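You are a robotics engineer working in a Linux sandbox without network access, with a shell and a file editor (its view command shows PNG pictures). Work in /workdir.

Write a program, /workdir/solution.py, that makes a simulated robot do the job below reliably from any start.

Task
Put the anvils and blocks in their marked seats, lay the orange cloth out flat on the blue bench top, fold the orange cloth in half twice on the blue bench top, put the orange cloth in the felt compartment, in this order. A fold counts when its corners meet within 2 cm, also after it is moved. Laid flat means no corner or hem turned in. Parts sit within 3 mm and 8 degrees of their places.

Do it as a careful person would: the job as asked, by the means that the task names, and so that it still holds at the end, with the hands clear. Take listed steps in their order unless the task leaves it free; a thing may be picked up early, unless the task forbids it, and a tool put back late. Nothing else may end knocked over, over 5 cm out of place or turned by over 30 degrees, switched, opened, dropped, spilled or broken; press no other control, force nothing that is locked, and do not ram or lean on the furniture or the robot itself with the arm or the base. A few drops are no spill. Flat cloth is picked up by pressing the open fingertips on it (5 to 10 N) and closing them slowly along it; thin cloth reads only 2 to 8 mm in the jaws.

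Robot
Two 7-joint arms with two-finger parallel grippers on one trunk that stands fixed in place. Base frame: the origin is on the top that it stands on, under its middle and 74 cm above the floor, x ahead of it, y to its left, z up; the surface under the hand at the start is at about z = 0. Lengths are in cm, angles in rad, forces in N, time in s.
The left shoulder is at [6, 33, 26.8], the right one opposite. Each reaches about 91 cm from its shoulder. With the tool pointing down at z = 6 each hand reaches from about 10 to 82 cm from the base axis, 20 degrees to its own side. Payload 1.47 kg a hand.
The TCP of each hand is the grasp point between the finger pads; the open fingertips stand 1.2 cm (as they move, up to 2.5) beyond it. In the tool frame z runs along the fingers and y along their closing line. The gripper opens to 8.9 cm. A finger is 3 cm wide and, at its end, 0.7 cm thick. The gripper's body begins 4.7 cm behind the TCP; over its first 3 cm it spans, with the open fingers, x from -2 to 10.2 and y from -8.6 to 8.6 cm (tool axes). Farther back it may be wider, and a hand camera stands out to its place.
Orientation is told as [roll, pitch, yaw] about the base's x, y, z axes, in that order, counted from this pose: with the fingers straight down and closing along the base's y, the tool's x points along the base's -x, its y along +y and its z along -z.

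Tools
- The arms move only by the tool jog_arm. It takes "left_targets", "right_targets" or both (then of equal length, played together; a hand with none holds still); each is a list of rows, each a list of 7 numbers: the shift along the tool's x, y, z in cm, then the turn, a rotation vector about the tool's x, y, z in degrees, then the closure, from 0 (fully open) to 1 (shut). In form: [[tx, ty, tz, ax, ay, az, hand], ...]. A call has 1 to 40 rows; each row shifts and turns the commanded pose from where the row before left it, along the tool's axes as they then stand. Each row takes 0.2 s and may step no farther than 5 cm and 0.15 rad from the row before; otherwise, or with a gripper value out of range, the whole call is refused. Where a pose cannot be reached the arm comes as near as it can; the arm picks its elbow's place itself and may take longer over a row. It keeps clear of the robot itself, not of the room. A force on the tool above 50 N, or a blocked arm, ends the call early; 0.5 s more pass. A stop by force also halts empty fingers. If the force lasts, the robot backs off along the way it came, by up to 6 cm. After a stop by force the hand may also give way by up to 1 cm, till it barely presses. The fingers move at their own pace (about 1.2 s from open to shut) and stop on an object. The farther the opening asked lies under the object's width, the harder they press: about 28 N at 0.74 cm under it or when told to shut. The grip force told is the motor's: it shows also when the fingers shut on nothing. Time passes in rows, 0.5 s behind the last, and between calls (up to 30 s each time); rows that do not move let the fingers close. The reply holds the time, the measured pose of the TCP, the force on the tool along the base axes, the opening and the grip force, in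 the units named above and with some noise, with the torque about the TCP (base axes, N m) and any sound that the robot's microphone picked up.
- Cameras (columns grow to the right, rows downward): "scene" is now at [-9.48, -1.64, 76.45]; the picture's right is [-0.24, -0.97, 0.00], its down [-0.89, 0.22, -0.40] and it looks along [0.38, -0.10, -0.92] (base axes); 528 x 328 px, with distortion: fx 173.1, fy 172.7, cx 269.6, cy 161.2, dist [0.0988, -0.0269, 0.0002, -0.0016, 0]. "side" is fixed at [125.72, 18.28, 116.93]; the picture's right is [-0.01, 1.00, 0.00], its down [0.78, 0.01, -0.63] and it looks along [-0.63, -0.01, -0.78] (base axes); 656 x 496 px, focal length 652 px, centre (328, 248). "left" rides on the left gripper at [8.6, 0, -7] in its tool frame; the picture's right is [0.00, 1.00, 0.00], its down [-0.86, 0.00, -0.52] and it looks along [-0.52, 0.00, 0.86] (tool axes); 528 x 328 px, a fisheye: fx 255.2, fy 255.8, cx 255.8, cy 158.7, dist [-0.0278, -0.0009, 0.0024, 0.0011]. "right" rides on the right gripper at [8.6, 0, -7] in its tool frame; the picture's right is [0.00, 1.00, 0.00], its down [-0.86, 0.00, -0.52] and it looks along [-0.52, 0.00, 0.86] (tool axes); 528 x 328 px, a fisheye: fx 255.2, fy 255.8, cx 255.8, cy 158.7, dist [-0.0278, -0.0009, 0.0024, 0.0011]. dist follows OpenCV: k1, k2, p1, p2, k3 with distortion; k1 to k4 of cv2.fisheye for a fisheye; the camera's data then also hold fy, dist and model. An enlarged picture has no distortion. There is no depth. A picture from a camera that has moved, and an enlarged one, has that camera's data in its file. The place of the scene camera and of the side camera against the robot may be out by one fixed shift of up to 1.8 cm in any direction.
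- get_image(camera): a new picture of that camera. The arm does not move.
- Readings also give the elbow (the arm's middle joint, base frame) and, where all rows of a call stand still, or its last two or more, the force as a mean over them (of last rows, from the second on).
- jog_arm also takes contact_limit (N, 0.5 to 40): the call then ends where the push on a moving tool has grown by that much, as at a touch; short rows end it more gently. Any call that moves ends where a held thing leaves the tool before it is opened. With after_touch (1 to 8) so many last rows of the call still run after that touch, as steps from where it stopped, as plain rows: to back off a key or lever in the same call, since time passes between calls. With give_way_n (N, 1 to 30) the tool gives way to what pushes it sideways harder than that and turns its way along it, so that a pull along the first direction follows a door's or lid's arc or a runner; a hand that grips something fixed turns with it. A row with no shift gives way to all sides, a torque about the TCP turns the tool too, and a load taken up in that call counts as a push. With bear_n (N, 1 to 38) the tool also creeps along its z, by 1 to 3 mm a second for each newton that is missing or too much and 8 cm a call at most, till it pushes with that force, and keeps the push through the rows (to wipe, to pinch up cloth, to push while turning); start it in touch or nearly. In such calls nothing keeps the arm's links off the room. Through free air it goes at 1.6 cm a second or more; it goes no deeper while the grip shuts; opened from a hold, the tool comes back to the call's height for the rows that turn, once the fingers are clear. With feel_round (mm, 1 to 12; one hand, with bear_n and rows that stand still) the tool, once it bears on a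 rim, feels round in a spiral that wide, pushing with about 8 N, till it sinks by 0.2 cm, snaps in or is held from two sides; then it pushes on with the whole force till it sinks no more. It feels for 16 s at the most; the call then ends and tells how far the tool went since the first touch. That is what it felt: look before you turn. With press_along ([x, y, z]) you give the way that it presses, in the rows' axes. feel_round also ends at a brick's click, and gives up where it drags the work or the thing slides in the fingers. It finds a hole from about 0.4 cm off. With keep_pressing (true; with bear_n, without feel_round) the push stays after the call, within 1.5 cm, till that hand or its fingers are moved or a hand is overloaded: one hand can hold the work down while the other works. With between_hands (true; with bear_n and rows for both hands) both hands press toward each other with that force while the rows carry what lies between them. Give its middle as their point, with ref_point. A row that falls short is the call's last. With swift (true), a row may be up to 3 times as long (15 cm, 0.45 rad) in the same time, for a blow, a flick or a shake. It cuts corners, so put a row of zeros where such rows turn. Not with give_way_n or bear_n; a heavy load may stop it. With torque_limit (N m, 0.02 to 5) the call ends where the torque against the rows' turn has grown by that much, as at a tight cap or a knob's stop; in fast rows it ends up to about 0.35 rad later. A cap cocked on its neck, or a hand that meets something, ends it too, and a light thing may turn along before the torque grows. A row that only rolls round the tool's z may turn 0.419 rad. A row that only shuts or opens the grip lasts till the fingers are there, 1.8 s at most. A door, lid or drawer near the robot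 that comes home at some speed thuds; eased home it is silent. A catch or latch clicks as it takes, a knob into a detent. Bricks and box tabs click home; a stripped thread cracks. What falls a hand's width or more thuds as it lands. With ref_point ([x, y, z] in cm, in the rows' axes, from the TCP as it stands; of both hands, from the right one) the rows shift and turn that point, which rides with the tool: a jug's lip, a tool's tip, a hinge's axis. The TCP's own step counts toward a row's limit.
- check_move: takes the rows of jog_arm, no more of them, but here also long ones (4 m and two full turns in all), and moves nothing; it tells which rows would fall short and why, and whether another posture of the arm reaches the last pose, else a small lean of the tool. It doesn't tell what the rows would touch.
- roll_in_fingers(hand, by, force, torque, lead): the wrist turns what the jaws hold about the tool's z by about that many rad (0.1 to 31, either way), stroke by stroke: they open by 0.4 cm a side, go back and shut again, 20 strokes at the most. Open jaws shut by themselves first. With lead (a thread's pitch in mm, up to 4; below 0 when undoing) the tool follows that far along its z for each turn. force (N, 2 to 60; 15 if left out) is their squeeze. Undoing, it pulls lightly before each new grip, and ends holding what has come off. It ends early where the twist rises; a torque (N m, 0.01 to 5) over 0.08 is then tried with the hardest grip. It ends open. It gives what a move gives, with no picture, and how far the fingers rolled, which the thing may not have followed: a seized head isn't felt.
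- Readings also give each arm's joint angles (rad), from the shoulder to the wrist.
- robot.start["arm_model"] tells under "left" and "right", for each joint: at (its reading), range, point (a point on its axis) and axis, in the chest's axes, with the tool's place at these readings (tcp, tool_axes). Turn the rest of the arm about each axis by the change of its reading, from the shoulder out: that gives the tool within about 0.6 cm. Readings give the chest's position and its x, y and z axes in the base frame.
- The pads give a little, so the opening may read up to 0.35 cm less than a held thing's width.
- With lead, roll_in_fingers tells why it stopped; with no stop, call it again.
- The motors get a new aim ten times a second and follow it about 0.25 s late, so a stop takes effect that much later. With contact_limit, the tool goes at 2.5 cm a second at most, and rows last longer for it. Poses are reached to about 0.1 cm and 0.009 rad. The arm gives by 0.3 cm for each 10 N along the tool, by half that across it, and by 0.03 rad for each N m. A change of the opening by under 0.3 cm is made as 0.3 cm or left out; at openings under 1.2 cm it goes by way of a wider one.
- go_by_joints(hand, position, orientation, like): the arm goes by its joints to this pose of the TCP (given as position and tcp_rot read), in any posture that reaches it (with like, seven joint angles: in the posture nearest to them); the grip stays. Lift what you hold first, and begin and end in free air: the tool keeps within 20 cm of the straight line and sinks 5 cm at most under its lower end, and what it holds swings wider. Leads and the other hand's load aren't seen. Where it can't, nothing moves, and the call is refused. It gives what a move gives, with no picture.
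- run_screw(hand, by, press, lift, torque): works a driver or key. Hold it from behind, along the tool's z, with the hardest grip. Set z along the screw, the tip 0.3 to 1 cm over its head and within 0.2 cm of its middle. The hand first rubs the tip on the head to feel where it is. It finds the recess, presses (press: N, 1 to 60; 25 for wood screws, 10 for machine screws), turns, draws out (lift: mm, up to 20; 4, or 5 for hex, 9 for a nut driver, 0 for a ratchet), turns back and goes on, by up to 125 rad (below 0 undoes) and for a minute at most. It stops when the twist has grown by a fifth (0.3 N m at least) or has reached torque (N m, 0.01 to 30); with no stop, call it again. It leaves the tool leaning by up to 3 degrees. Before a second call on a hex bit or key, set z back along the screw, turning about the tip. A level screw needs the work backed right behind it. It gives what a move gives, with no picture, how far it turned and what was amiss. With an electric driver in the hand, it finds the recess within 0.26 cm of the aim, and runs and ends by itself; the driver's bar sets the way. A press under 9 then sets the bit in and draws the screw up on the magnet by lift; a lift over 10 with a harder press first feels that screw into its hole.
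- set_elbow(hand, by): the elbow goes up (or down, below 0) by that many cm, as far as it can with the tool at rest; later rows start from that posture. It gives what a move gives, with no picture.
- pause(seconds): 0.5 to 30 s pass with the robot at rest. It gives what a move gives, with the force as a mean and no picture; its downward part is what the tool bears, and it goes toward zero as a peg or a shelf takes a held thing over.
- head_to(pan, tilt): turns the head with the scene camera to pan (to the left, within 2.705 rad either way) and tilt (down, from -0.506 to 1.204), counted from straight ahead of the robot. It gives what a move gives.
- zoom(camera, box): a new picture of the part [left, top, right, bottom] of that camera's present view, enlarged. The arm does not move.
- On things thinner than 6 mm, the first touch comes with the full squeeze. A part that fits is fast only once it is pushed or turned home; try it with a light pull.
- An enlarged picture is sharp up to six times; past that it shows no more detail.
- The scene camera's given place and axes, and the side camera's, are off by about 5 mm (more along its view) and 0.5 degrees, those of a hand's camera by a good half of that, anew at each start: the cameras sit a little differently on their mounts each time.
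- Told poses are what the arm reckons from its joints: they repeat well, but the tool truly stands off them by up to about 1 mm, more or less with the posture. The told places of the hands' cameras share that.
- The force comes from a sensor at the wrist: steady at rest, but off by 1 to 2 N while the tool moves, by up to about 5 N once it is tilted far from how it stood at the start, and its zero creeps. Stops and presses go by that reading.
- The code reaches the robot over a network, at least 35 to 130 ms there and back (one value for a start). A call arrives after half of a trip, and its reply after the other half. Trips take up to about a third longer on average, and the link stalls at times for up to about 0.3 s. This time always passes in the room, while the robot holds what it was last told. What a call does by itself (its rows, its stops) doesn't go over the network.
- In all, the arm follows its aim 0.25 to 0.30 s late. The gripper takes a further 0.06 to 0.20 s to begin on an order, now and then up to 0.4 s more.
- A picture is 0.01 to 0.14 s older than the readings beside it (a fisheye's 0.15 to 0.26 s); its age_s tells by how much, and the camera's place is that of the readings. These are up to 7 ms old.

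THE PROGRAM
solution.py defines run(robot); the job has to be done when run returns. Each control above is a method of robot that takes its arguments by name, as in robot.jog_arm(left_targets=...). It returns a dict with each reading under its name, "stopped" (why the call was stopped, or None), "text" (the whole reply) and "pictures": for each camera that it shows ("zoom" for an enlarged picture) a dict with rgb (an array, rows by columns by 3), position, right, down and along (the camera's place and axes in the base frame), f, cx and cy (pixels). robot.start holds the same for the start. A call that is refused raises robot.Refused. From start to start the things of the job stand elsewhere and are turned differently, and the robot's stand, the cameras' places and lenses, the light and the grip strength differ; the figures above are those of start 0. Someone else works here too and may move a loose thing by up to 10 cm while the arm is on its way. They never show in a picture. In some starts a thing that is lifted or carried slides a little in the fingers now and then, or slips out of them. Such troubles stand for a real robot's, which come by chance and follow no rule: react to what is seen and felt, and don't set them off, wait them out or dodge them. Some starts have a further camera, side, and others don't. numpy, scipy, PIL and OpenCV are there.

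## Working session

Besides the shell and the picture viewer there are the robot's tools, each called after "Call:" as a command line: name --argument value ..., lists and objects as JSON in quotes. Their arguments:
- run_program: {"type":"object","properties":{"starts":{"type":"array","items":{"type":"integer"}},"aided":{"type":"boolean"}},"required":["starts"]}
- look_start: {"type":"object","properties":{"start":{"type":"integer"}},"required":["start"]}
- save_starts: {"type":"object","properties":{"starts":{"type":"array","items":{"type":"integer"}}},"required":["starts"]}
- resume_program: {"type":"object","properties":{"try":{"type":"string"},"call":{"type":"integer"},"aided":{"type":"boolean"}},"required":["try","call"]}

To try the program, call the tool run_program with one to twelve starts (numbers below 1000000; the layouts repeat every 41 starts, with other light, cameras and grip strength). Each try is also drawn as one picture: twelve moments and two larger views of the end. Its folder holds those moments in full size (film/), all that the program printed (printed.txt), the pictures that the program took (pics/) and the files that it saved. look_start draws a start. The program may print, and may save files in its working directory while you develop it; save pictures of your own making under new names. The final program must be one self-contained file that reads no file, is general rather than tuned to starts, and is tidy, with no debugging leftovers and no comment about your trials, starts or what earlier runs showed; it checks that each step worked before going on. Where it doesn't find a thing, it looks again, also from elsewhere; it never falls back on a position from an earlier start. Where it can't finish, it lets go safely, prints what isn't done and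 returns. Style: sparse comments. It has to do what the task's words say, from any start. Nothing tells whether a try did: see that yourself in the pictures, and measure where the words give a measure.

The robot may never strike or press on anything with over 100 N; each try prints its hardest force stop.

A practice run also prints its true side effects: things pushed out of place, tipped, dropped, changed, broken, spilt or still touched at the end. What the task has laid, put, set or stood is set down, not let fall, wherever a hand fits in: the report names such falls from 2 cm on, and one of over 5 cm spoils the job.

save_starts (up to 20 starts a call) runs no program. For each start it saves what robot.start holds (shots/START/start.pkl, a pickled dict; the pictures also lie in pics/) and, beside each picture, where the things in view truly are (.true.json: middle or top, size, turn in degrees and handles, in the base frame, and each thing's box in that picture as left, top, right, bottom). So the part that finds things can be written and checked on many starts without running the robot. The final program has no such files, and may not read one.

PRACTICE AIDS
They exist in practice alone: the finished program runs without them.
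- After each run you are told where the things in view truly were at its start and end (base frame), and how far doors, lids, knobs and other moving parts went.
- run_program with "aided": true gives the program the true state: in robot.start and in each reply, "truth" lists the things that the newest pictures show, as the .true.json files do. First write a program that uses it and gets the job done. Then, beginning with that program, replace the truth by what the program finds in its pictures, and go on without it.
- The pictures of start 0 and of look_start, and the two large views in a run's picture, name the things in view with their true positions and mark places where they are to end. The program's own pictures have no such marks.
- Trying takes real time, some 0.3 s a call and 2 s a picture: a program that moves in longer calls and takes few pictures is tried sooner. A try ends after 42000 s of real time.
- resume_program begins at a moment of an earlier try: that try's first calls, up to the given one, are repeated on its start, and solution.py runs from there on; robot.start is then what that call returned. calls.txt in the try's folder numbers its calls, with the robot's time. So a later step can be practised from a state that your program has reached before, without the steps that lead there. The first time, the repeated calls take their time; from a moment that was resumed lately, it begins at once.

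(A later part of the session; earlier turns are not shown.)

```bash
cd /workdir; cat src/devhooks.py src/run_cloth.py src/run_parts.py src/known.py src/exp9.py; cat t15.py; cat mock.py mock5.py
```

```text
import pickle, time, traceback
np.set_printoptions(precision=2, suppress=True, linewidth=250)
DEV = dict(t0=time.time(), n=0, rig=None, limit=1500, log=open("log.txt", "w"))
TN = {'flat anvil': 'flat anvil', 'vee anvil': 'vee anvil', 'steel block': 'steel hardness block', 'brass block': 'brass hardness block'}


def plain(x):
    if isinstance(x, View):
        return dict(kind="view", rgb=x.rgb, told=plain(x.told), pose=plain(x.pose), f=x.f, centre=x.centre, lens=x.lens,
                    fingers=[(s.half, plain(s.pose), s.round) for s in x.fingers])
    if isinstance(x, Pose):
        return dict(kind="pose", p=x.p, R=x.R)
    if isinstance(x, dict):
        return {k: plain(v) for k, v in x.items()}
    if isinstance(x, (list, tuple)):
        return [plain(v) for v in x]
    return x


def truth(name):
    for t in DEV["rig"].state.get("truth") or []:
        if t["name"] == TN.get(name, name):
            return t


def keep(tag, **items):
    DEV["n"] += 1
    rig = DEV["rig"]
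    items.update(truth=rig.state.get("truth"), tools={h: rig.pose(h) for h in HANDS})
    pickle.dump(plain(items), open(f"d{DEV['n']:03d}_{tag.replace(' ', '_')}.pkl", "wb"))
    return f"#{DEV['n']}"


def debug(tag, *a):
    if tag == "note":
        a[0].note = a[1:]
        return
    if tag == "open corner":
        job, corner, outward = a
        rig = job.rig
        debug("hand", dict(keep=1, view=rig.close_up("right", corner, 6)), cloth_truth(job), fold_error(15))
        return
    if tag == "found":
        job, views = a
        a = [keep(tag, views=views, parts=job.parts, case=job.site.case)]
        a += [(n[:3], job.site.case.inv()(p.p), round(np.degrees(tilt_of(p.R)))) for n, p in job.parts.items()]
    elif tag == "peek":
        a = [keep(tag, view=peek(a[0], a[1])), *a[2:], cloth_truth(a[0])]
    elif len(a) == 5 and isinstance(a[1], View):
        name, view, before, after, agreement = a
        t = truth(name)
        a = [keep(tag, name=name, view=view, before=before, after=after), name, "shift", after.p - before.p,
             "turn", np.degrees(rotvec(after.R @ before.R.T)), agreement]
        if t and tag != "seat row":
            a += ["seen-true", after.p - t["centre"], "tilt", np.degrees(tilt_of(after.R)), t["tilt"], "yaw", t["yaw"]]
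    elif a and isinstance(a[0], dict) and a[0].pop("keep", 0):
        a = [keep(tag, **a[0]), *a[1:]]
    sim = DEV["rig"].state.get("time", 0) if DEV["rig"] else 0
    text = " ".join(f"{x:.2f}" if isinstance(x, float) else str(x) for x in a).replace("array", "").replace("\n", " | ")
    print(f"[{sim:.0f} {time.time() - DEV['t0']:.0f}] {tag}: {text}", file=DEV["log"], flush=True)
    if time.time() - DEV["t0"] > DEV["limit"]:
        DEV["limit"] = 1e9
        raise OutOfTime()


class OutOfTime(BaseException):
    pass


def start_number(robot):
    return {(36.9, 28.0, 36.0): 0, (38.7, 25.4, 28.2): 1, (41.9, 19.7, 29.9): 2, (44.3, 29.9, 25.5): 3, (35.0, 30.2, 35.0): 4, (42.1, 32.0, 29.1): 5, (32.9, 21.2, 36.1): 6, (42.1, 33.0, 25.8): 7, (38.8, 25.3, 30.4): 8, (47.7, 39.8, 27.7): 9, (37.1, 27.6, 36.2): 10, (39.1, 24.6, 32.8): 11, (39.8, 23.7, 29.6): 12, (37.8, 26.8, 30.9): 13, (50.3, 32.8, 28.1): 14, (44.3, 29.8, 31.8): 15, (39.1, 24.7, 28.7): 16, (37.3, 27.4, 30.6): 17, (37.9, 26.5, 32.2): 18, (42.1, 32.8, 27.7): 19, (51.4, 42.1, 31.3): 20, (43.1, 35.1, 28.6): 21, (42.6, 18.0, 28.6): 22, (39.9, 33.6, 29.7): 23, (41.9, 27.6, 28.2): 24, (39.2, 30.9, 27.6): 25, (36.4, 28.4, 31.4): 26, (41.1, 34.0, 28.0): 27, (49.8, 37.1, 35.6): 28, (50.0, 35.0, 30.5): 29}.get(tuple(round(float(x), 1) for x in robot.start["left_position"]), -1)


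def cloth_truth(job):
    t = truth("orange cloth")
    return t and (np.round(job.site.case.inv()(t["own_corners"]), 1).tolist(), t["top_z"], t.get("lies_open"))


def fold_error(length):
    t = truth("orange cloth")
    if not t:
        return None
    c = np.array(t["own_corners"])
    d = norm(c[:, None] - c)
    return "ERR", round(float(d.max() if length < 20 else min(max(d[0, 1], d[2, 3]), max(d[0, 3], d[1, 2]))), 2)


def peek(job, point):
    rig = job.rig
    camera = "side" if "side" in rig.robot.start["pictures"] else "scene"
    wide = View(rig.robot.start["pictures"][camera])
    point = at_height(point, point[2] * 0.55)
    half = wide.f[0] * 21 / norm(point - wide.pose.p)
    m = np.clip(wide.project(point), half, wide.size - 1 - half)
    reply = rig.note(rig.robot.zoom(camera=camera, box=np.round([*(m - half), *(m + half)]).astype(int).tolist()))
    return View(reply["pictures"]["zoom"])


def run(robot):
    rig = DEV["rig"] = Rig(robot)
    DEV["limit"] = 3700
    n = start_number(robot)
    V.update(edge=n % 4 != 3, strokes=1 + (n % 3 != 0), pin=(0.9, 0.45)[n % 2])
    debug("variant", n, V)
    try:
        site = Site(rig)
        job = Folding(site)
        for _ in range(3):
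            job.run()
            debug("ACT", "DONE")
    except (Exception, OutOfTime):
        debug("CRASH", traceback.format_exc()[-700:])


def run(robot):
    rig = DEV["rig"] = Rig(robot)
    try:
        Seating(Site(rig)).run()
        rig.park("right")
    except (Exception, OutOfTime):
        debug("CRASH", traceback.format_exc())
        print("crash")


def known_site(rig):
    site = Site.__new__(Site)
    site.rig, site.case = rig, Pose([27.66, -1.33, 0], turn(UP * np.radians(45.23)))
    rig.mount["left"] = Pose([-0.05, 0.02, -0.25], turn(np.radians([0.05, -0.08, -0.02])))
    b = site.bench = Bench.__new__(Bench)
    b.plan = Plan(site.case.p, 85, .5)
    q = site.case.inv()(b.plan.points)
    b.map = clearance((abs(q[..., 0] - 15.1) < 60) & (abs(q[..., 1] - 9.1) < 35.5), .5)
    return site




def run(robot):
    rig = DEV["rig"] = Rig(robot)
    DEV.update(limit=1300, t0=time.time())
    robot.start["pictures"]["side"] = robot.get_image(camera="side")["pictures"]["side"]
    try:
        job = Folding(known_site(rig))
        job.last_seen = job.site.case([32, 2, 0])
        job.checked = lambda outline, length: (debug("FOLDED", fold_error(length)), outline)[1]
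        free_end = job.free_end
        job.free_end = lambda hold, b: free_end(hold, 3)
        job.stow(job.second_fold(job.look(20, 0.3)))
    except (Exception, OutOfTime):
        debug("CRASH", traceback.format_exc()[-900:])
from dev import *
load_src(globals(),"base","shapes","vision","survey","cloth"); exec(DEVSRC)
run=int(sys.argv[1])
def square(o):
    ways=np.array([o.facing(*s) for s in o.sides]); yaw=np.angle(np.exp(4j*heading(ways.T)).sum())/4
    ways=np.array([level(yaw+k*np.pi/2) for k in range(4)]); reach=np.percentile((o.points-o.middle)@ways.T,86,0)
    corners=o.middle+ways*reach[:,None]+np.roll(ways*reach[:,None],1,0)
    diag=unit(ways+np.roll(ways,1,0))
    return corners,diag,np.array([((c-o.points)@d).min() for c,d in zip(corners,diag)]),reach
for s in map(int,sys.argv[2:]):
    for f in sorted(glob.glob(f'runs/{run:03d}_start{s}/d*_look.pkl')):
        n=int(f.split('/d')[-1][:3]); d=kept(run,s,n)
        v=d['view']; o=Outline(v,v.project(d['outline']+UP*d['z']),d['z'])
        if o.area<900: continue
        t=[t for t in d['truth'] if t['name']=='orange cloth'][0]; T=np.array(t['own_corners'])
        C,D,cut,r=square(o); true=np.array([(c-T[norm(T-c).argmin()])@dd for c,dd in zip(C,D)])
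        print(s,n,int(o.area),t['lies_open'],t['top_z'],(r[:2]+r[2:]).round(1),cut.round(1),true.round(1),'wav %.1f'%max(o.waviness(*s) for s in o.sides))
"""dry run of the cloth code: kinematics only, scripted outlines"""
import os,pickle,sys
os.makedirs('/tmp/mock',exist_ok=True); os.chdir('/tmp/mock')
exec(compile(open('/workdir/solution.py').read(),'/workdir/solution.py','exec'))
CASEP=Pose([27.635,-1.495,0],turn(UP*np.pi/4))
SCRIPT=[[(30,-8),(45,-6),(48,8),(34,8)],[(26,-8),(48,-4),(50,18),(27,21)],[(17,17),(33,-8),(50,16)],[(18,-13),(48,-13),(47,14),(44,16),(18,17.5)],[(18,-13),(48.7,-13),(48.7,17.7),(18,17.7)],[(16.8,-5.8),(47.5,-5.8),(47.5,9.5),(16.8,9.5)],[(18,-5),(33,-5),(33,10),(18,10)],[(-7.5,-4.5),(7.5,-4.5),(7.5,10.5),(-7.5,10.5)]]
class Mock:
    class Refused(Exception): pass
    def __init__(s):
        s.start=pickle.load(open('/workdir/shots/%s/start.pkl'%(sys.argv[1] if len(sys.argv)>1 else 0),'rb')); s.s=dict(s.start); s.stage=0; s.closed=False; s.r=Rig(s)
    def jog_arm(s,left_targets=None,right_targets=None,**o):
        for h,rows in (('left',left_targets),('right',right_targets)):
            if rows is None: continue
            assert 1<=len(rows)<=40
            s.r.state=s.s; P=s.r.pose(h)
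            for r in rows:
                assert norm(np.array(r[:3]))<=5 and norm(np.radians(r[3:6]))<=(.15 if norm(np.array(r[:5]))>1e-6 else .419) and 0<=r[6]<=1,r
                P=P@Pose(r[:3],turn(np.radians(r[3:6])))
                w=s.r.wrist_turn(h,P)
            s.s[h+'_position']=P.p.tolist(); s.s[h+'_tcp_rot']=Rotation.from_matrix(P.R@TOOL_DOWN).as_euler('xyz').tolist()
            s.s[h+'_width']=max([.2,.2,.2,.2,.2,.42,.8,.8][min(s.stage,7)],(1-r[6])*8.9); s.s[h+'_joint angles']=[0]*6+[w*SIDE[h]]
            s.low=min(getattr(s,'low',9),min((1-r[6])*8.9 for r in rows)); s.s[h+'_ft_force']=[0,0,max(0,(tip_reach(s.s[h+'_width'])-P.p[2]+.1)/.03)]
            n=len(rows)
        c=rows[-1][6]==1 if rows else left_targets[-1][6]==1
        if s.closed and not c and not (s.stage==5 and len(rows or left_targets)==6): s.stage+=1
        if s.stage>8: raise OutOfTime()
        s.closed=c; s.s['time']+=n*.2+.7
        s.s.update(stopped=None,text=''); return dict(s.s)
    def check_move(s,**k): return dict(text='every row is in reach')
    def get_image(s,camera):
        s.r.state=s.s; P=s.r.pose(camera); p=dict(s.start['pictures'][camera])
        R=P.R@np.array([[0,1,0],[-.856,0,-.517],[-.517,0,.856]]).T
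        p.update(position=P(CAMERA_AT),right=R[:,0],down=R[:,1],along=R[:,2]); return dict(pictures={camera:p})
    def zoom(s,camera,box):
        p=s.get_image(camera)['pictures'][camera]; k=528/(box[2]-box[0])*.9
        p.update(model=None,f=p['f']*k,fy=p['f']*k,cx=(p['cx']-(box[0]+box[2])/2)*k+264,cy=(p['cy']-(box[1]+box[3])/2)*k+264,rgb=np.full((528,528,3),(90,120,170),np.uint8))
        q=View(p).project(CASEP([(u,v,0) for u,v in SCRIPT[min(s.stage,7)]]))
        cv2.fillPoly(p['rgb'],[np.clip(q,-5e3,5e3).astype(np.int32)],(220,130,30)); return dict(pictures=dict(zoom=p))
def fake_site(self,rig):
    self.rig=rig; self.case=CASEP; self.views=[]; b=self.bench=Bench.__new__(Bench); b.plan=Plan(CASEP.p,85,.5)
    q=CASEP.inv()(b.plan.points); b.map=clearance((abs(q[...,0]-15.1)<60)&(abs(q[...,1]-9.1)<35.5),.5)
Site.__init__=fake_site
Seating.__init__=lambda *a:None; Seating.run=lambda *a:None
Folding.free_corner=lambda s,h,g,*a:(g,0)
peek=lambda *a:None
run(Mock())
print(*[l[:900 if 'CRASH' in l else 150] for l in open('log.txt') if ' jog:' not in l and 'peek' not in l and 'ed: {' not in l and 'down:' not in l][-60:],sep='')
"""dry run of the cloth code: kinematics only, scripted outlines"""
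import os,pickle,sys
os.makedirs('/tmp/mock',exist_ok=True); os.chdir('/tmp/mock')
exec(compile(open('/workdir/solution.py').read(),'/workdir/solution.py','exec'))
CASEP=Pose([27.635,-1.495,0],turn(UP*np.pi/4))
SCRIPT=[[(30,-8),(45,-6),(48,8),(34,8)],[(26,-8),(48,-4),(50,18),(27,21)],[(17,17),(33,-8),(50,16)],[(18,-13),(48,-13),(47,14),(44,16),(18,17.5)],[(18,-13),(48.7,-13),(48.7,17.7),(18,17.7)],[(16.8,-5.8),(47.5,-5.8),(47.5,9.5),(16.8,9.5)],[(18,-5),(33,-5),(33,10),(18,10)],[(-7.5,-4.5),(7.5,-4.5),(7.5,10.5),(-7.5,10.5)]]
TW=[]
class Mock:
    class Refused(Exception): pass
    def __init__(s):
        s.start=pickle.load(open('/workdir/shots/%s/start.pkl'%(sys.argv[1] if len(sys.argv)>1 else 0),'rb')); s.s=dict(s.start); s.stage=5; s.closed=False; s.r=Rig(s)
    def jog_arm(s,left_targets=None,right_targets=None,**o):
        for h,rows in (('left',left_targets),('right',right_targets)):
            if rows is None: continue
            assert 1<=len(rows)<=40
            s.r.state=s.s; P=s.r.pose(h)
            for r in rows:
                assert norm(np.array(r[:3]))<=5 and norm(np.radians(r[3:6]))<=(.15 if norm(np.array(r[:5]))>1e-6 else .419) and 0<=r[6]<=1,r
                P=P@Pose(r[:3],turn(np.radians(r[3:6])))
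                w=s.r.wrist_turn(h,P); TW.append(round(float(w),1)) if h=="left" else 0
            s.s[h+'_position']=P.p.tolist(); s.s[h+'_tcp_rot']=Rotation.from_matrix(P.R@TOOL_DOWN).as_euler('xyz').tolist()
            s.s[h+'_width']=max([.2,.2,.2,.2,.2,.42,.8,.8][min(s.stage,7)],(1-r[6])*8.9); s.s[h+'_joint angles']=[0]*6+[w*SIDE[h]]
            s.low=min(getattr(s,'low',9),min((1-r[6])*8.9 for r in rows)); s.s[h+'_ft_force']=[0,0,max(0,(tip_reach(s.s[h+'_width'])-P.p[2]+.1)/.03)]
            n=len(rows)
        c=rows[-1][6]==1 if rows else left_targets[-1][6]==1
        if s.closed and not c: s.stage=6
        if s.stage>8: raise OutOfTime()
        s.closed=c; s.s['time']+=n*.2+.7
        s.s.update(stopped=None,text=''); return dict(s.s)
    def check_move(s,**k): return dict(text='every row is in reach')
    def get_image(s,camera):
        s.r.state=s.s; P=s.r.pose(camera); p=dict(s.start['pictures'][camera])
        R=P.R@np.array([[0,1,0],[-.856,0,-.517],[-.517,0,.856]]).T
        p.update(position=P(CAMERA_AT),right=R[:,0],down=R[:,1],along=R[:,2]); return dict(pictures={camera:p})
    def zoom(s,camera,box):
        p=s.get_image(camera)['pictures'][camera]; k=528/(box[2]-box[0])*.9
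        p.update(model=None,f=p['f']*k,fy=p['f']*k,cx=(p['cx']-(box[0]+box[2])/2)*k+264,cy=(p['cy']-(box[1]+box[3])/2)*k+264,rgb=np.full((528,528,3),(90,120,170),np.uint8))
        q=View(p).project(CASEP([(u,v,0) for u,v in SCRIPT[min(s.stage,7)]]))
        cv2.fillPoly(p['rgb'],[np.clip(q,-5e3,5e3).astype(np.int32)],(220,130,30)); return dict(pictures=dict(zoom=p))
def fake_site(self,rig):
    self.rig=rig; self.case=CASEP; self.views=[]; b=self.bench=Bench.__new__(Bench); b.plan=Plan(CASEP.p,85,.5)
    q=CASEP.inv()(b.plan.points); b.map=clearance((abs(q[...,0]-15.1)<60)&(abs(q[...,1]-9.1)<35.5),.5)
Site.__init__=fake_site
Seating.__init__=lambda *a:None; Seating.run=lambda *a:None
Folding.free_corner=lambda s,h,g,*a:(g,0)
truth=lambda *a:dict(own_corners=np.zeros((4,3)),top_z=0)
peek=lambda *a:None
fold_error=lambda *a:(0,3)
_gi=Mock.get_image
Mock.get_image=lambda s,camera:dict(pictures=dict(side=0)) if camera=="side" else _gi(s,camera)
_sl=Folding.slide
def sl(self,spot,layers,shift,spin=0.0):
    _sl(self,spot,layers,shift,spin); k=min(self.rig.robot.stage,7)
    P=CASEP([(u,v,0) for u,v in SCRIPT[k]]); P=(P-spot)@turn(UP*spin).T+spot+shift
    SCRIPT[k]=[tuple(p[:2]) for p in CASEP.inv()(P)]; print(np.round(SCRIPT[k],1).tolist())
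Folding.slide=sl
_cp=clasp_pose
def clasp_pose(*a):
    P=_cp(*a); CP.append(np.round(CASEP.R.T@P.R[:,0],1).tolist()); return P
CP=[]
run(Mock()); print(CP[0],CP[-1])
print(*[l[:900 if 'CRASH' in l else 150] for l in open('log.txt') if ' jog:' not in l and 'peek' not in l and 'ed: {' not in l and 'down:' not in l][-60:],sep='')
print(TW[::6])
```

```bash
cd /workdir; cat src/parts.py
```

```text
def shoulder_height(name):
    """The level, in a part's own frame, that is flush with the case's top when it is seated."""
    return CASE_TOP - SEATS[name][2]


def grasps(name):
    """Ways to hold a part: the tool's pose in the part's frame, the width, and the share of its side under the pads."""
    body = SHAPES[name].solids[0]
    low, high = shoulder_height(name), body.pose.p[2] + body.half[2]
    side = np.stack(np.meshgrid(np.linspace(-1, 1, 7) * (0.3 if body.round else 1.3), 0, np.linspace(low, high, 9)), -1)
    for pitch in np.radians(np.arange(-180, 180, 7.5)):
        R = turn([0, pitch, 0]) @ TOOL_DOWN
        corner = 1.55 * abs(np.sin(pitch))
        for x in np.arange(-1.5, 1.6, 0.3):
            tips = Pose([x, 0, low + corner + 0.14 if abs(pitch) < 1.6 else high - corner - 0.25], R)
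            on_pad = tips.inv()(side)
            cover = np.mean((np.abs(on_pad[..., 0]) < 1.45) & (on_pad[..., 2] < 0)) - 0.03 * abs(x)
            if cover > 0.35 and (abs(x) < 0.7 or corner > 0.3):
                for spin in spins(24 if body.round else 4, 2 * np.pi):
                    width = 2 * (body.half[0] if body.round else np.abs(spin[:, 1]) @ body.half)
                    yield Pose(R=spin) @ tips_at(tips.p, R, width), round(width, 1), cover


def awkwardness(R):
    return (np.pi - tilt_of(R)) ** 2 + 2 * min(R[2, 0], 0) ** 2 + 2 * R[2, 1] ** 2


class Seating:
    """Puts the anvils and the blocks in their seats."""

    def __init__(self, site):
        self.site, self.rig = site, site.rig
        self.parts, self.seated, self.doubted, self.failed = {}, {}, {}, []
        self.take_in(site.measure("right", site.views_of_parts))

    def take_in(self, views):
        site, self.views = self.site, views
        site.views += views[::2]
        site.bench = Bench(site.views, site.case)
        seated = {name: site.case @ pose for name, pose in self.seated.items()}
        self.parts = find_parts(views, site.case, site.bench, list(SHAPES), seated)
        debug("found", self, views)

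    def search(self, name, last_seen):
        spots = [self.site.case([u, v, 2]) for u, v in ((1, -12), (20, -14), (-14, -12), (5, 8))]
        for middle in ([] if last_seen is None else [at_height(last_seen + spots[0], 4) / 2]) + spots:
            views = self.site.views_of_parts(middle=middle)
            self.site.refit("right", views)
            self.take_in(views)
            if name in self.parts:
                return
        raise Trouble(f"the {name} was not found")

    def obstacles(self, name):
        others = [s for other, pose in self.parts.items() if other != name for s in SHAPES[other].placed(pose)]
        return CASE.placed(self.site.case) + others

    def note_if_seated(self, name, pose, case):
        local = case.inv() @ pose
        turned = 0 if SHAPES[name] is FLAT_ANVIL else wrap(2 * heading(local.R[:, 0])) / 2
        debug("seat error", name, local.p - SEATS[name], np.degrees([tilt_of(local.R), turned]))
        if norm(local.p - SEATS[name]) < 0.26 and max(tilt_of(local.R), abs(turned)) < np.radians(5):
            self.seated[name] = local
        return name in self.seated

    def at_rest(self, name, pose):
        """The measured pose, set right by what the part stands in or on."""
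        shape, case = SHAPES[name], self.site.case
        upright = turn(UP * heading(pose.R[:, 0]))
        for stand in STANDS:
            place = case(stand.pose([0, 0, stand.half[2] - shoulder_height(name)]))
            if shape is not BLOCK and norm(pose.p - place) < 0.6 and tilt_of(pose.R) < 0.2:
                return Pose(place, upright)
        if shape is BLOCK and tilt_of(pose.R) < 0.08:
            pose = Pose(pose.p, upright)
        rises = [z for z in np.arange(-0.2, 0.45, 0.04) if gap(CASE.placed(case), pose(shape.points) + UP * z) > 0.01]
        return pose.shifted(UP * rises[0]) if rises and rises[0] > -0.2 else pose

    def free_felt(self, name):
        spots = self.site.case(FELT + np.array([[0, 0, 0], [5, 0, 0], [-5, 0, 0], [0, 5, 0]]))
        return max(spots, key=lambda spot: min([7] + [norm(p.p - spot) for n, p in self.parts.items() if n != name]))

    def goals(self, name):
        """Lists of poses to take the part to, best first: its seat, else the felt, to be gripped anew there."""
        shape, case = SHAPES[name], self.site.case
        ways = {FLAT_ANVIL: 6, VEE_ANVIL: 2, BLOCK: 1}[shape]
        yield [case @ Pose(SEATS[name], spin) for spin in spins(ways, 2 * np.pi)]
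        for tilt in (0, 90) if shape is BLOCK else (0, 68, 90):
            if tilt == 0 or np.radians(tilt + 10) < tilt_of(self.parts[name].R):
                R = turn([0, np.radians(tilt), 0])
                yield [Pose(self.free_felt(name) - UP * (shape.points @ R[2]).min(), spin @ R) for spin in spins(8, 2 * np.pi)]

    def options(self, name, goals):
        rig, holds, options = self.rig, [], []
        for grasp, width, cover in grasps(name):
            pick = self.parts[name] @ grasp
            if max(pick.R[2, 2], (goals[0].R @ grasp.R)[2, 2]) < -0.47 and abs(pick.R[2, 1]) < 0.6:
                repeats = sum(norm(pick.p - f.p) < 2 and np.trace(pick.R.T @ f.R) > 2.7 for f in self.failed)
                cost = awkwardness(pick.R) + 1.6 * awkwardness(goals[0].R @ grasp.R) - 1.5 * cover + repeats
                holds.append((cost, grasp, pick, width))
        for cost, grasp, pick, width in sorted(holds, key=lambda hold: hold[0])[:1000]:
            for goal, hand in product(goals, HANDS):
                place = goal @ grasp
                twists = [rig.wrist_turn(hand, pose) for pose in (pick, place)]
                spans = [norm((pose([0, 0, -25]) - rig.shoulder[hand])[:2]) for pose in (pick, place)]
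                if max(map(abs, twists)) < 2.75 and 13 < min(spans) and max(spans) < 72:
                    strain = (0.04 * abs(twists[0] - twists[1]) + 0.2 * sum(max(abs(t) - 2.2, 0) for t in twists)
                              + 0.05 * sum(max(24 - s, s - 64, 0) for s in spans) + 0.5 * (hand == "left"))
                    options.append((cost + strain, hand, pick, place, width, goal))
        return sorted(options, key=lambda option: option[0])

    def plan(self, name):
        """The easiest free way to take the part on: hand, tool pose, width, opening and the part's goal."""
        rig, obstacles, skins, rooms = self.rig, self.obstacles(name) + ROBOT_FEET, {}, {}

        def room(pose, width, rise=0.0):
            if width not in skins:
                skins[width] = gripper_points(width)
            if (pose, width, rise) not in rooms:
                rooms[pose, width, rise] = gap(obstacles, withdrawn(pose, rise)(skins[width]))
            return rooms[pose, width, rise]

        for goals in self.goals(name):
            options, beyond = self.options(name, goals), []
            for spare, margin in ((2.0, 0.13), (1.2, 0.1), (0.7, 0.03)):
                for cost, hand, pick, place, width, goal in options:
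                    if spare > 1 and cost > options[0][0] + 1.6 / spare:
                        break
                    if any(room(pick, width + w, z) < margin for w, z in ((0, 0), (spare + 0.3, 0), (spare / 2, 0), (spare, 1.5))):
                        continue
                    if any(room(place, width + w, z) < m for w, z, m in ((0, 0, 0.03), (1.1, 0, 0.03), (1.1, 0.5, 0.25))):
                        continue
                    if any(h == hand and np.trace(a.T @ pick.R) + np.trace(b.T @ place.R) > 5.75 for h, a, b in beyond):
                        continue
                    rig.park(OTHER[hand])
                    if rig.reaches(hand, rig.route(hand, pick) + [pick.shifted(UP * 7), place.shifted(UP * 4), place]):
                        debug("plan", name, hand, cost, options[0][0], spare, len(options), np.degrees(np.pi - np.array([tilt_of(pick.R), tilt_of(place.R)])), width, self.site.case.inv()(goal.p))
                        return hand, pick, width, width + spare, goal
                    beyond.append((hand, pick.R, place.R))
        raise Trouble(f"there is no free way to grip the {name}")

    def confirm(self, name, hand):
        """Look at the part from close by; it may have been moved since it was found."""
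        shape, pose, screens = SHAPES[name], self.parts[name], self.obstacles(name)
        view = self.rig.close_up(hand, pose.p, 4.5)
        seen, agreement = fit_pose([view], shape, pose, screens)
        debug("confirm", name, view, pose, seen, agreement)
        again = name in self.doubted and norm(self.doubted[name] - pose.p) < 0.4
        if agreement < (0.2 if again else 0.4) or norm(np.cross(seen.p - pose.p, unit(pose.p - view.pose.p))) > 0.5:
            self.doubted[name] = pose.p
            raise Trouble(f"the {name} is no longer where it was")
        return self.at_rest(name, fit_pose([view] + self.views, shape, pose, screens, slack=[0.01] + [0.1] * len(self.views))[0])

    def pick_up(self, name, hand, pick, width, opening):
        """Grip the part; gives its pose in the tool's frame."""
        rig = self.rig
        rig.travel(hand, withdrawn(pick, 5.5), FULL_OPEN - 1)
        pose = self.confirm(name, hand)
        pick = pick.shifted(pose.p - self.parts[name].p)
        self.failed.append(pick)
        rig.move({hand: withdrawn(pick, 4.5)}, opening, rest=2)
        rig.move({hand: pick}, step=0.45, contact_limit=6)
        if norm(rig.pose(hand).p - pick.p) > 0.35:
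            raise Trouble(f"the fingers did not get round the {name}")
        rig.grip(hand, width - 1.0, rows=6, rest=2)
        debug("gripped", name, rig.width(hand), width, rig.force(hand))
        if abs(rig.width(hand) - width + 0.15) > 0.4:
            raise Trouble(f"the {name} is not properly in the fingers")
        held = rig.pose(hand).inv() @ pose
        squeezed = (pick.inv() @ self.parts[name]).R[1] if SHAPES[name] is BLOCK else unit(held.R[1] * [1, 1, 0])
        return Pose(held.p * [1, 0, 1], turn(np.cross(held.R @ squeezed, [0, 1, 0])) @ held.R)

    def carry(self, name, hand, held, goal):
        rig, obstacles = self.rig, self.obstacles(name)
        width, here, there = rig.width(hand), rig.pose(hand), goal @ held.inv()
        points = np.vstack([gripper_points(width), held(SHAPES[name].points)])
        for height in np.arange(max(here.p[2] + 2.8, there.p[2]), 25, 0.5):
            route = [Pose(at_height(end.p, height), end.R) for end in (here, here, there, there)]
            if all(gap(obstacles, pose(points)) > 1.2 for leg in rig.path(hand, route, 1.5, 0.15)[1:] for pose in leg):
                break
        arrived = rig.move({hand: [here.shifted(UP * z) for z in (0.3, 0.9, 1.8)] + route + [there]}, step=2.5, swing=0.11, rest=2)
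        if not arrived or rig.width(hand) < width - 0.45:
            raise Trouble(f"the {name} did not stay in the fingers")

    def look_at_seat(self, name, hand, pose):
        """A close picture of the part at its seat, and the case's pose as that picture shows it."""
        view = self.rig.close_up(hand, pose.p, 7.5)
        screens = self.obstacles(name)[len(CASE.solids):] + SHAPES[name].placed(pose)
        case, agreement = fit_pose([view], SEAT_ROW, self.site.case, screens, freedom=np.eye(6)[[0, 1, 2, 5]])
        debug("seat row", name, view, self.site.case, case, agreement)
        return view, case if agreement > 0.55 else None

    def aim(self, name, hand, held, goal):
        """See how the part sits in the fingers; gives that and the goal, both as the camera has them."""
        shape, tool = SHAPES[name], self.rig.pose(hand)
        pose = tool @ held
        view, case = self.look_at_seat(name, hand, pose)
        if case is None:
            return held, None
        axes = [tool.R[:, 1]] + [pose.R[:, 2]] * (shape is VEE_ANVIL)
        freedom = np.vstack([np.eye(6)[:3], *[np.pad(axis, (3, 0)) for axis in axes]])
        seen, agreement = fit_pose([view], shape, pose, freedom=freedom)
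        if agreement < SURE:
            guesses = [Pose(pose.p - UP * drop + tool.R[:, 0] * aside, turn(axes[0] * swing) @ pose.R)
                       for drop in (0, 0.5, 1.0) for aside in (-0.4, 0, 0.4) for swing in (-0.2, 0, 0.2)]
            seen, agreement = max((fit_pose([view], shape, g, freedom=freedom) for g in guesses), key=lambda fit: fit[1])
        debug("in hand", name, view, pose, seen, agreement)
        if agreement < 0.35:
            return held, goal
        return tool.inv() @ seen, case @ self.site.case.inv() @ goal

    def lower(self, hand, target):
        """Straight down until the part bears; gives how far above the target the tool has stopped."""
        here = self.rig.pose(hand)
        self.rig.move({hand: Pose(at_height(here.p, target.p[2] - 0.25), here.R)}, step=0.25, contact_limit=10)
        debug("lowered", self.rig.pose(hand).p - target.p, self.rig.force(hand), self.rig.width(hand))
        return self.rig.pose(hand).p[2] - target.p[2]

    def ease_in(self, hand, radius):
        """Small circles under a light push, so that the seat's chamfer guides the part in."""
        here = self.rig.pose(hand)
        circles = [here.shifted(level(4 * np.pi * s) * radius - UP * 0.4 * min(2 * s, 1)) for s in np.arange(1, 17) / 16]
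        self.rig.move({hand: circles + [here.shifted(-UP * 0.4)]}, rest=2)
        debug("eased", self.rig.pose(hand).p - here.p, self.rig.force(hand))

    def insert(self, name, hand, held, goal):
        rig = self.rig
        depth = shoulder_height(name) - SHAPES[name].foot
        self.carry(name, hand, held, goal.shifted(UP * (depth + 0.9)))
        for attempt in range(3):
            held, seat = self.aim(name, hand, held, goal)
            if seat is None:
                break
            target = seat @ held.inv()
            above = target.shifted(UP * (depth + 0.4))
            correction = norm((above.p - rig.pose(hand).p)[:2]) + 4 * norm(rotvec(above.R.T @ rig.pose(hand).R))
            rig.move({hand: above}, step=0.5, swing=0.05, rest=3)
            if correction > 0.7 and attempt == 0:
                continue
            left = self.lower(hand, target)
            for radius in (0.14, 0.24):
                if left > 0.3:
                    self.ease_in(hand, radius)
                    left = self.lower(hand, target)
            if not self.holds(hand):
                raise Trouble(f"the {name} did not stay in the fingers")
            if left < 0.45 * depth:
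                return
            rig.move({hand: rig.pose(hand).shifted(UP * (depth + 0.8 - left))}, step=0.5, rest=2)
        self.set_down(name, hand, held, Pose(self.free_felt(name) - UP * SHAPES[name].foot, goal.R))
        self.let_go(hand)
        raise Trouble(f"the {name} did not go into its seat")

    def set_down(self, name, hand, held, goal):
        self.carry(name, hand, held, goal.shifted(UP * 1.2))
        self.lower(hand, goal @ held.inv())

    def holds(self, hand):
        return self.rig.width(hand) > self.rig.opening[hand] + 0.4

    def let_go(self, hand):
        rig = self.rig
        if self.holds(hand):
            rig.grip(hand, rig.width(hand) + 1.2, rows=6, rest=2)
        rig.move({hand: [withdrawn(rig.pose(hand), z) for z in (0.3, 1.0, 4.0)]}, step=1.5, rest=2)

    def transfer(self, name):
        rig = self.rig
        self.parts[name] = self.at_rest(name, self.parts[name])
        hand, pick, width, opening, goal = self.plan(name)
        final = norm(goal.p - self.site.case(SEATS[name])) < 1
        try:
            held = self.pick_up(name, hand, pick, width, opening)
            (self.insert if final else self.set_down)(name, hand, held, goal)
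        except Trouble:
            if self.holds(hand):
                rig.move({hand: Pose(at_height(rig.pose(hand).p, 2), rig.pose(hand).R)}, step=0.4, contact_limit=5)
            raise
        finally:
            self.let_go(hand)
        self.failed.pop()
        self.parts[name] = goal
        if final:
            rig.grip(hand, FULL_OPEN - 1)
            self.check_seat(name, hand, goal)

    def check_seat(self, name, hand, goal):
        """One picture tells little about distance, so a small miss along the line of sight is let pass."""
        view, case = self.look_at_seat(name, hand, goal)
        if case:
            goal = case @ self.site.case.inv() @ goal
            seen, agreement = fit_pose([view], SHAPES[name], goal, self.obstacles(name))
            debug("seated", name, view, goal, seen, agreement)
            sight = unit(goal.p - view.pose.p)
            if agreement > SURE:
                self.note_if_seated(name, seen.shifted(sight * np.clip((goal.p - seen.p) @ sight, -0.4, 0.4)), case)

    def run(self):
        tries, last_seen = dict.fromkeys(SHAPES, 0), {}
        while len(self.seated) < len(SHAPES):
            name = min((n for n in SHAPES if n not in self.seated), key=lambda n: tries[n] // 3)
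            if tries[name] >= 9:
                raise Trouble("not seated: " + ", ".join(n for n in SHAPES if n not in self.seated))
            tries[name] += 1
            try:
                if name not in self.parts:
                    self.search(name, last_seen.get(name))
                if not self.note_if_seated(name, self.parts[name], self.site.case):
                    self.transfer(name)
            except Trouble as trouble:
                print(trouble)
                debug("TROUBLE", str(trouble))
            if name in self.parts and name not in self.seated:
                last_seen[name] = self.parts.pop(name).p


def withdrawn(tool, distance):
    """The tool raised in the plane of its pads."""
    return tool.shifted(unit(UP - tool.R[:, 1] * tool.R[2, 1]) * distance)
```

```bash
cd /workdir; grep -n "^def \|^class \|^[A-Z_, ]* = \|    def " src/shapes.py src/vision.py src/survey.py | cut -c1-190; grep -v " jog:" runs/030_start7/log.txt | cut -c1-260
```

```text
src/shapes.py:3:class Solid:
src/shapes.py:6:    def __init__(self, half, pose, round_=False):
src/shapes.py:10:    def placed(self, pose):
src/shapes.py:13:    def distance(self, points):
src/shapes.py:21:    def hit(self, origin, rays, grow=0.0):
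src/shapes.py:34:def hidden(solids, eye, points, grow=-0.03):
src/shapes.py:41:def line_edge(a, b, face1=UP, face2=UP, spacing=0.25):
src/shapes.py:48:def ring_edge(middle, radius, cap, side=True):
src/shapes.py:54:def frame_edge(middle, half_x, half_y, spacing=0.25):
src/shapes.py:59:def prism_edge(profile, half_x):
src/shapes.py:71:def cylinder(radius, low, high):
src/shapes.py:75:def tilts(spacing, limit=180):
src/shapes.py:84:def spins(count, span=np.pi):
src/shapes.py:88:class Shape:
src/shapes.py:89:    def __init__(self, solids, edges=()):
src/shapes.py:97:    def placed(self, pose):
src/shapes.py:100:    def outline(self, eye):
src/shapes.py:116:FLAT_ANVIL = Shape([cylinder(2.0, 0.25, 1.75), cylinder(0.9, -1.75, 0.29)])
src/shapes.py:117:VEE_BODY = Shape([cylinder(1.7, -0.1, 1.1), cylinder(0.9, -2.1, -0.06)])
src/shapes.py:118:VEE_ANVIL = Shape(VEE_BODY.solids + [Solid([1.15, 0.22, 0.55], [0, y, 1.55]) for y in (0.93, -0.93)],
src/shapes.py:121:BLOCK = Shape([Solid([1.6, 2.2, 0.9], [0, 0, 0])],
src/shapes.py:123:SHAPES = {"flat anvil": FLAT_ANVIL, "vee anvil": VEE_ANVIL, "steel block": BLOCK, "brass block": BLOCK}
src/shapes.py:126:CASE_TOP = 4.2
src/shapes.py:127:FELT = np.array([0.0, 2.8, 1.8])
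src/shapes.py:128:FELT_HALF = np.array([10.2, 10.0])
src/shapes.py:129:SEATS = {"flat anvil": [-8.0, -10.4, 3.95], "vee anvil": [-2.6, -10.4, 4.3],
src/shapes.py:131:LABELS = np.array([[seat[0], -13.06, CASE_TOP] for seat in SEATS.values()])
src/shapes.py:132:BOARD = Solid([13, 18, 0.6], [0, -3.4, 0.6])
src/shapes.py:133:STANDS = [Solid([1.6, 1.6, 1.1], [x, -18.15, 2.3]) for x in (-3.5, 9.5)]
src/shapes.py:134:CASE = Shape([BOARD, *STANDS, Solid([11, 3.2, 1.5], [0, -10.4, 2.7]), Solid([11, 0.4, 1.5], [0, 13.2, 2.7]),
src/shapes.py:139:SEAT_ROW = Shape(CASE.solids, [*[frame_edge(label, 1.81, 0.47) for label in LABELS],
src/shapes.py:144:ROBOT_FEET = [Solid([radius, radius, 13], [x, y, 13], True) for x, y, radius in ((0, 0, 7.5), (6, 33, 7), (6, -33, 7))]
src/shapes.py:147:def gripper_solids(width):
src/shapes.py:157:def gripper_points(width):
src/shapes.py:165:def gap(solids, points):
src/vision.py:3:SURE, LIKELY = 0.62, 0.45
src/vision.py:6:def sample(image, pixels):
src/vision.py:13:def pixel_grid(size):
src/vision.py:17:def blur(image, sigma):
src/vision.py:21:def colours(rgb):
src/vision.py:26:def blobs(mask):
src/vision.py:31:def area(points):
src/vision.py:35:def box_round(points):
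src/vision.py:41:def in_sight(view, points, margin=2):
src/vision.py:45:def match_edges(view, points, tangents, reach):
src/vision.py:65:def edge_pairs(view, shape, pose, reach, screens=()):
src/vision.py:76:def fit_pose(views, shape, pose, screens=(), reaches=(0.3, 0.3, 0.2, 0.2, 0.12, 0.12, 0.1), freedom=np.eye(6), slack=None):
src/vision.py:108:def find_felt(view):
src/vision.py:118:def find_labels(view):
src/vision.py:131:def rough_case(view):
src/vision.py:141:                    R = turn(UP * heading(b - a))
src/vision.py:150:def calibrate(views, case, case_doubt=3.0):
src/vision.py:152:    def unpack(x):
src/vision.py:155:    def misses(x):
src/vision.py:163:    def solve(x, tolerance):
src/survey.py:3:class Plan:
src/survey.py:6:    def __init__(self, middle, half, cell):
src/survey.py:11:    def cells(self, points):
src/survey.py:14:    def places(self, cells):
src/survey.py:17:    def paint(self, view, image, z=0.0):
src/survey.py:24:def clearance(mask, cell):
src/survey.py:29:def is_orange(rgb):
src/survey.py:34:class Bench:
src/survey.py:37:    def __init__(self, views, case):
src/survey.py:51:    def depth(self, points):
src/survey.py:55:def part_evidence(view, case, bench):
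src/survey.py:78:def edge_responses(view, middle, scale, half):
src/survey.py:97:def search_poses(views, shape, rotations, middle, span, screens, keep):
src/survey.py:130:def locate(views, shape, middle, screens):
src/survey.py:152:def silhouette(view, shape, pose):
src/survey.py:158:def right_way_round(views, pose):
src/survey.py:160:    def lettering(option):
src/survey.py:169:def find_parts(views, case, bench, wanted, known):
src/survey.py:207:class Site:
src/survey.py:210:    def __init__(self, rig):
src/survey.py:216:    def spot_case(self):
src/survey.py:234:    def refit(self, hand, views):
src/survey.py:246:    def measure(self, hand, take_views):
src/survey.py:253:    def views_of_case(self, turned=0.0):
src/survey.py:261:    def views_of_parts(self, turned=0.0, middle=None):
[154 1] brink: -26.63982 [33.11  0.07  0.  ]
[158 15] look: #1 490.05 [[15.4, 30.8, 15.4, 31.4], [0.2, 0.2, 0.4, 0.3], [1.7, 1.7, 1.7, 1.7]] ([[47.5, -5.3, 0.2], [16.9, -5.7, 0.2], [16.4, -6.8, 0.1], [47.8, -5.8, 0.1]], 1.9, 0.5)
[158 15] ACT: f2
[164 44] down: {'left': (([-0.7, -0.2,  4.3]), ([ 0.04,  0.07, -0.  ]))} [np.float64(0.0)]
[168 81] slid: [-0.6  0.   4. ]
[172 98] look: #2 486.77 [[15.4, 30.9, 15.5, 30.9], [0.2, 0.2, 0.4, 0.1], [1.7, 1.7, 1.7, 1.7]] ([[61.8, -16.2, 0.2], [32.1, -24.2, 0.2], [31.8, -25.4, 0.1], [62.1, -16.6, 0.1]], 1.9, 0.51)
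[172 98] FOLDED: ('ERR', 1.26)
[172 98] edge: -26.74 [ 32.09 -25.17   0.  ] 16.26 15.67 5.98
[180 115] waiting: [ 2.1 -1.2 -0.7] [0.059, 1.115, 0.393, 1.398, 1.918, 0.656, -1.112] [-0.03 -0.1  -0.11]
[186 141] down: {'left': (([-0.4, -0.2,  2.7]), ([ 0.07,  0.06, -0.  ]))} [np.float64(-0.2)]
[188 158] slid: [-0.4 -0.2  2.6]
[189 172] hand: #3 ([[63.5, -21.8, 0.2], [33.9, -30.1, -0.4], [33.7, -31.2, -0.5], [63.8, -22.1, 0.1]], 1.9, 0.51)
[192 189] clasped: 0.23
[197 241] down: {'left': (([-0.1, -0.4,  2.6]), ([ 0.04,  0.09, -0.  ]))} [np.float64(-0.2)]
[200 271] closed: 3.90 [(0.21, np.float64(7.4))]
[201 285] pinched: [0.21] [0.0]
[205 342] peek: #4 [0.21, 0.21] ([[18.1, -6.3, 0.5], [15.3, -7.0, 31.0], [14.7, -7.7, 31.5], [16.4, -6.8, 0.7]], 31.5, 0.08)
[209 395] peek: #5 [0.21, 0.21] ([[22.0, -5.4, 0.1], [44.8, -7.0, 5.9], [44.1, -7.8, 6.4], [21.0, -4.3, 0.3]], 6.4, 0.42)
[212 430] peek: #6 [0.21, 0.21] ([[22.0, -5.4, 0.1], [39.1, -7.0, 15.3], [38.4, -7.7, 15.8], [21.0, -4.2, 0.3]], 15.8, 0.32)
[212 433] corner: #7 left [22.01 10.23  0.  ] -0.39 2.57 1.55 ([[22.0, -5.4, 0.1], [39.1, -7.0, 15.3], [38.4, -7.7, 15.8], [21.0, -4.2, 0.3]], 15.8, 0.32)
[212 439] corner: #8 left [21.18 -5.17  0.  ] 0.43 -2.34 1.00 ([[22.0, -5.4, 0.1], [39.1, -7.0, 15.3], [38.4, -7.7, 15.8], [21.0, -4.2, 0.3]], 15.8, 0.32)
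[216 480] peek: #9 [0.21, 0.21] ([[22.0, -5.4, 0.1], [22.2, -5.0, 4.9], [21.5, -5.7, 5.4], [21.0, -4.2, 0.2]], 5.4, 0.25)
[218 503] down: {'left': (([ 0.6, -1.7,  3.9]), ([ 0.09,  0.01, -0.03]))} [np.float64(-0.1)]
[225 574] hand: #10 ([[20.4, -5.6, 0.1], [21.2, -5.8, 1.8], [20.1, -5.2, 0.2], [19.3, -4.6, 0.1]], 2.5, 0.26) ('ERR', 2.82)
[231 586] look: #11 256.33 [[16.6, 14.9, 15.6, 14.5], [1.5, 0.6, 0.4, 0.3], [1.8, 1.9, 2.0, 1.8]] ([[20.4, -5.6, 0.1], [21.2, -5.8, 1.8], [20.1, -5.2, 0.2], [19.3, -4.6, 0.1]], 2.5, 0.26)
[231 586] FOLDED: ('ERR', 2.82)
[231 586] ACT: st
[235 600] down: {'left': (([ 0. , -0.1,  3.2]), ([0.14, 0.04, 0.01]))} [np.float64(0.1)]
[239 633] slid: [-0.3  0.5  4.4]
[242 647] look: #12 259.24 [[16.8, 15.1, 15.6, 14.4], [1.5, 0.7, 0.3, 0.2], [1.8, 1.9, 2.0, 1.8]] ([[24.9, -24.5, 0.1], [25.6, -24.6, 1.7], [24.6, -24.1, 0.2], [23.7, -23.6, 0.1]], 2.4, 0.27)
[242 647] FOLDED: ('ERR', 2.71)
[242 647] edge: -26.99 [ 24.23 -25.57   0.  ] 8.34 16.83 5.34
[250 661] waiting: [-0.1 -0.1  0.2] [-0.009, 1.251, 0.202, 1.117, 1.169, 1.321, -0.738] [-0.12  0.05 -0.1 ]
[254 676] down: {'left': (([ 0.6, -0.4,  2.2]), ([ 0.05,  0.1 , -0.  ]))} [np.float64(-0.1)]
[256 697] slid: [-0.3  0.4  3.8]
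[257 708] hand: #13 ([[25.7, -29.1, -0.7], [26.4, -30.0, 1.5], [25.2, -29.4, 0.3], [24.5, -28.9, 0.3]], 2.2, 0.27)
[259 726] clasped: 0.44
[266 804] peek: #14 0.36 ([[32.8, -20.4, 28.7], [33.4, -20.7, 29.0], [32.2, -19.9, 29.1], [31.6, -19.5, 28.9]], 29.1, 0.09)
[273 877] peek: #15 0.36 ([[-6.8, 9.5, 23.2], [-6.6, 9.9, 23.4], [-7.3, 8.9, 23.6], [-7.8, 8.4, 23.4]], 23.6, 0.1)
[278 933] peek: #16 0.36 [0.1 0.3 1.3] ([[6.3, -3.2, 5.2], [6.6, -2.8, 5.5], [5.8, -3.8, 5.6], [5.4, -4.3, 5.4]], 5.6, 0.25)
[280 958] hand: #17 ([[7.9, -4.8, 1.9], [8.1, -3.9, 2.2], [7.5, -5.3, 2.1], [7.0, -5.8, 2.0]], 4.4, 0.26) ('ERR', 2.19)
[293 985] look: #18 255.49 [[15.4, 15.0, 15.9, 15.6], [0.1, 0.6, 0.6, 0.4], [1.7, 1.7, 2.1, 1.9]] ([[7.9, -4.8, 1.9], [8.1, -3.9, 2.2], [7.5, -5.3, 2.1], [7.0, -5.8, 2.0]], 4.4, 0.26)
[293 985] FOLDED: ('ERR', 2.19)
[293 985] STOWED: [9.13 8.43 1.8 ] ('ERR', 2.19)
```

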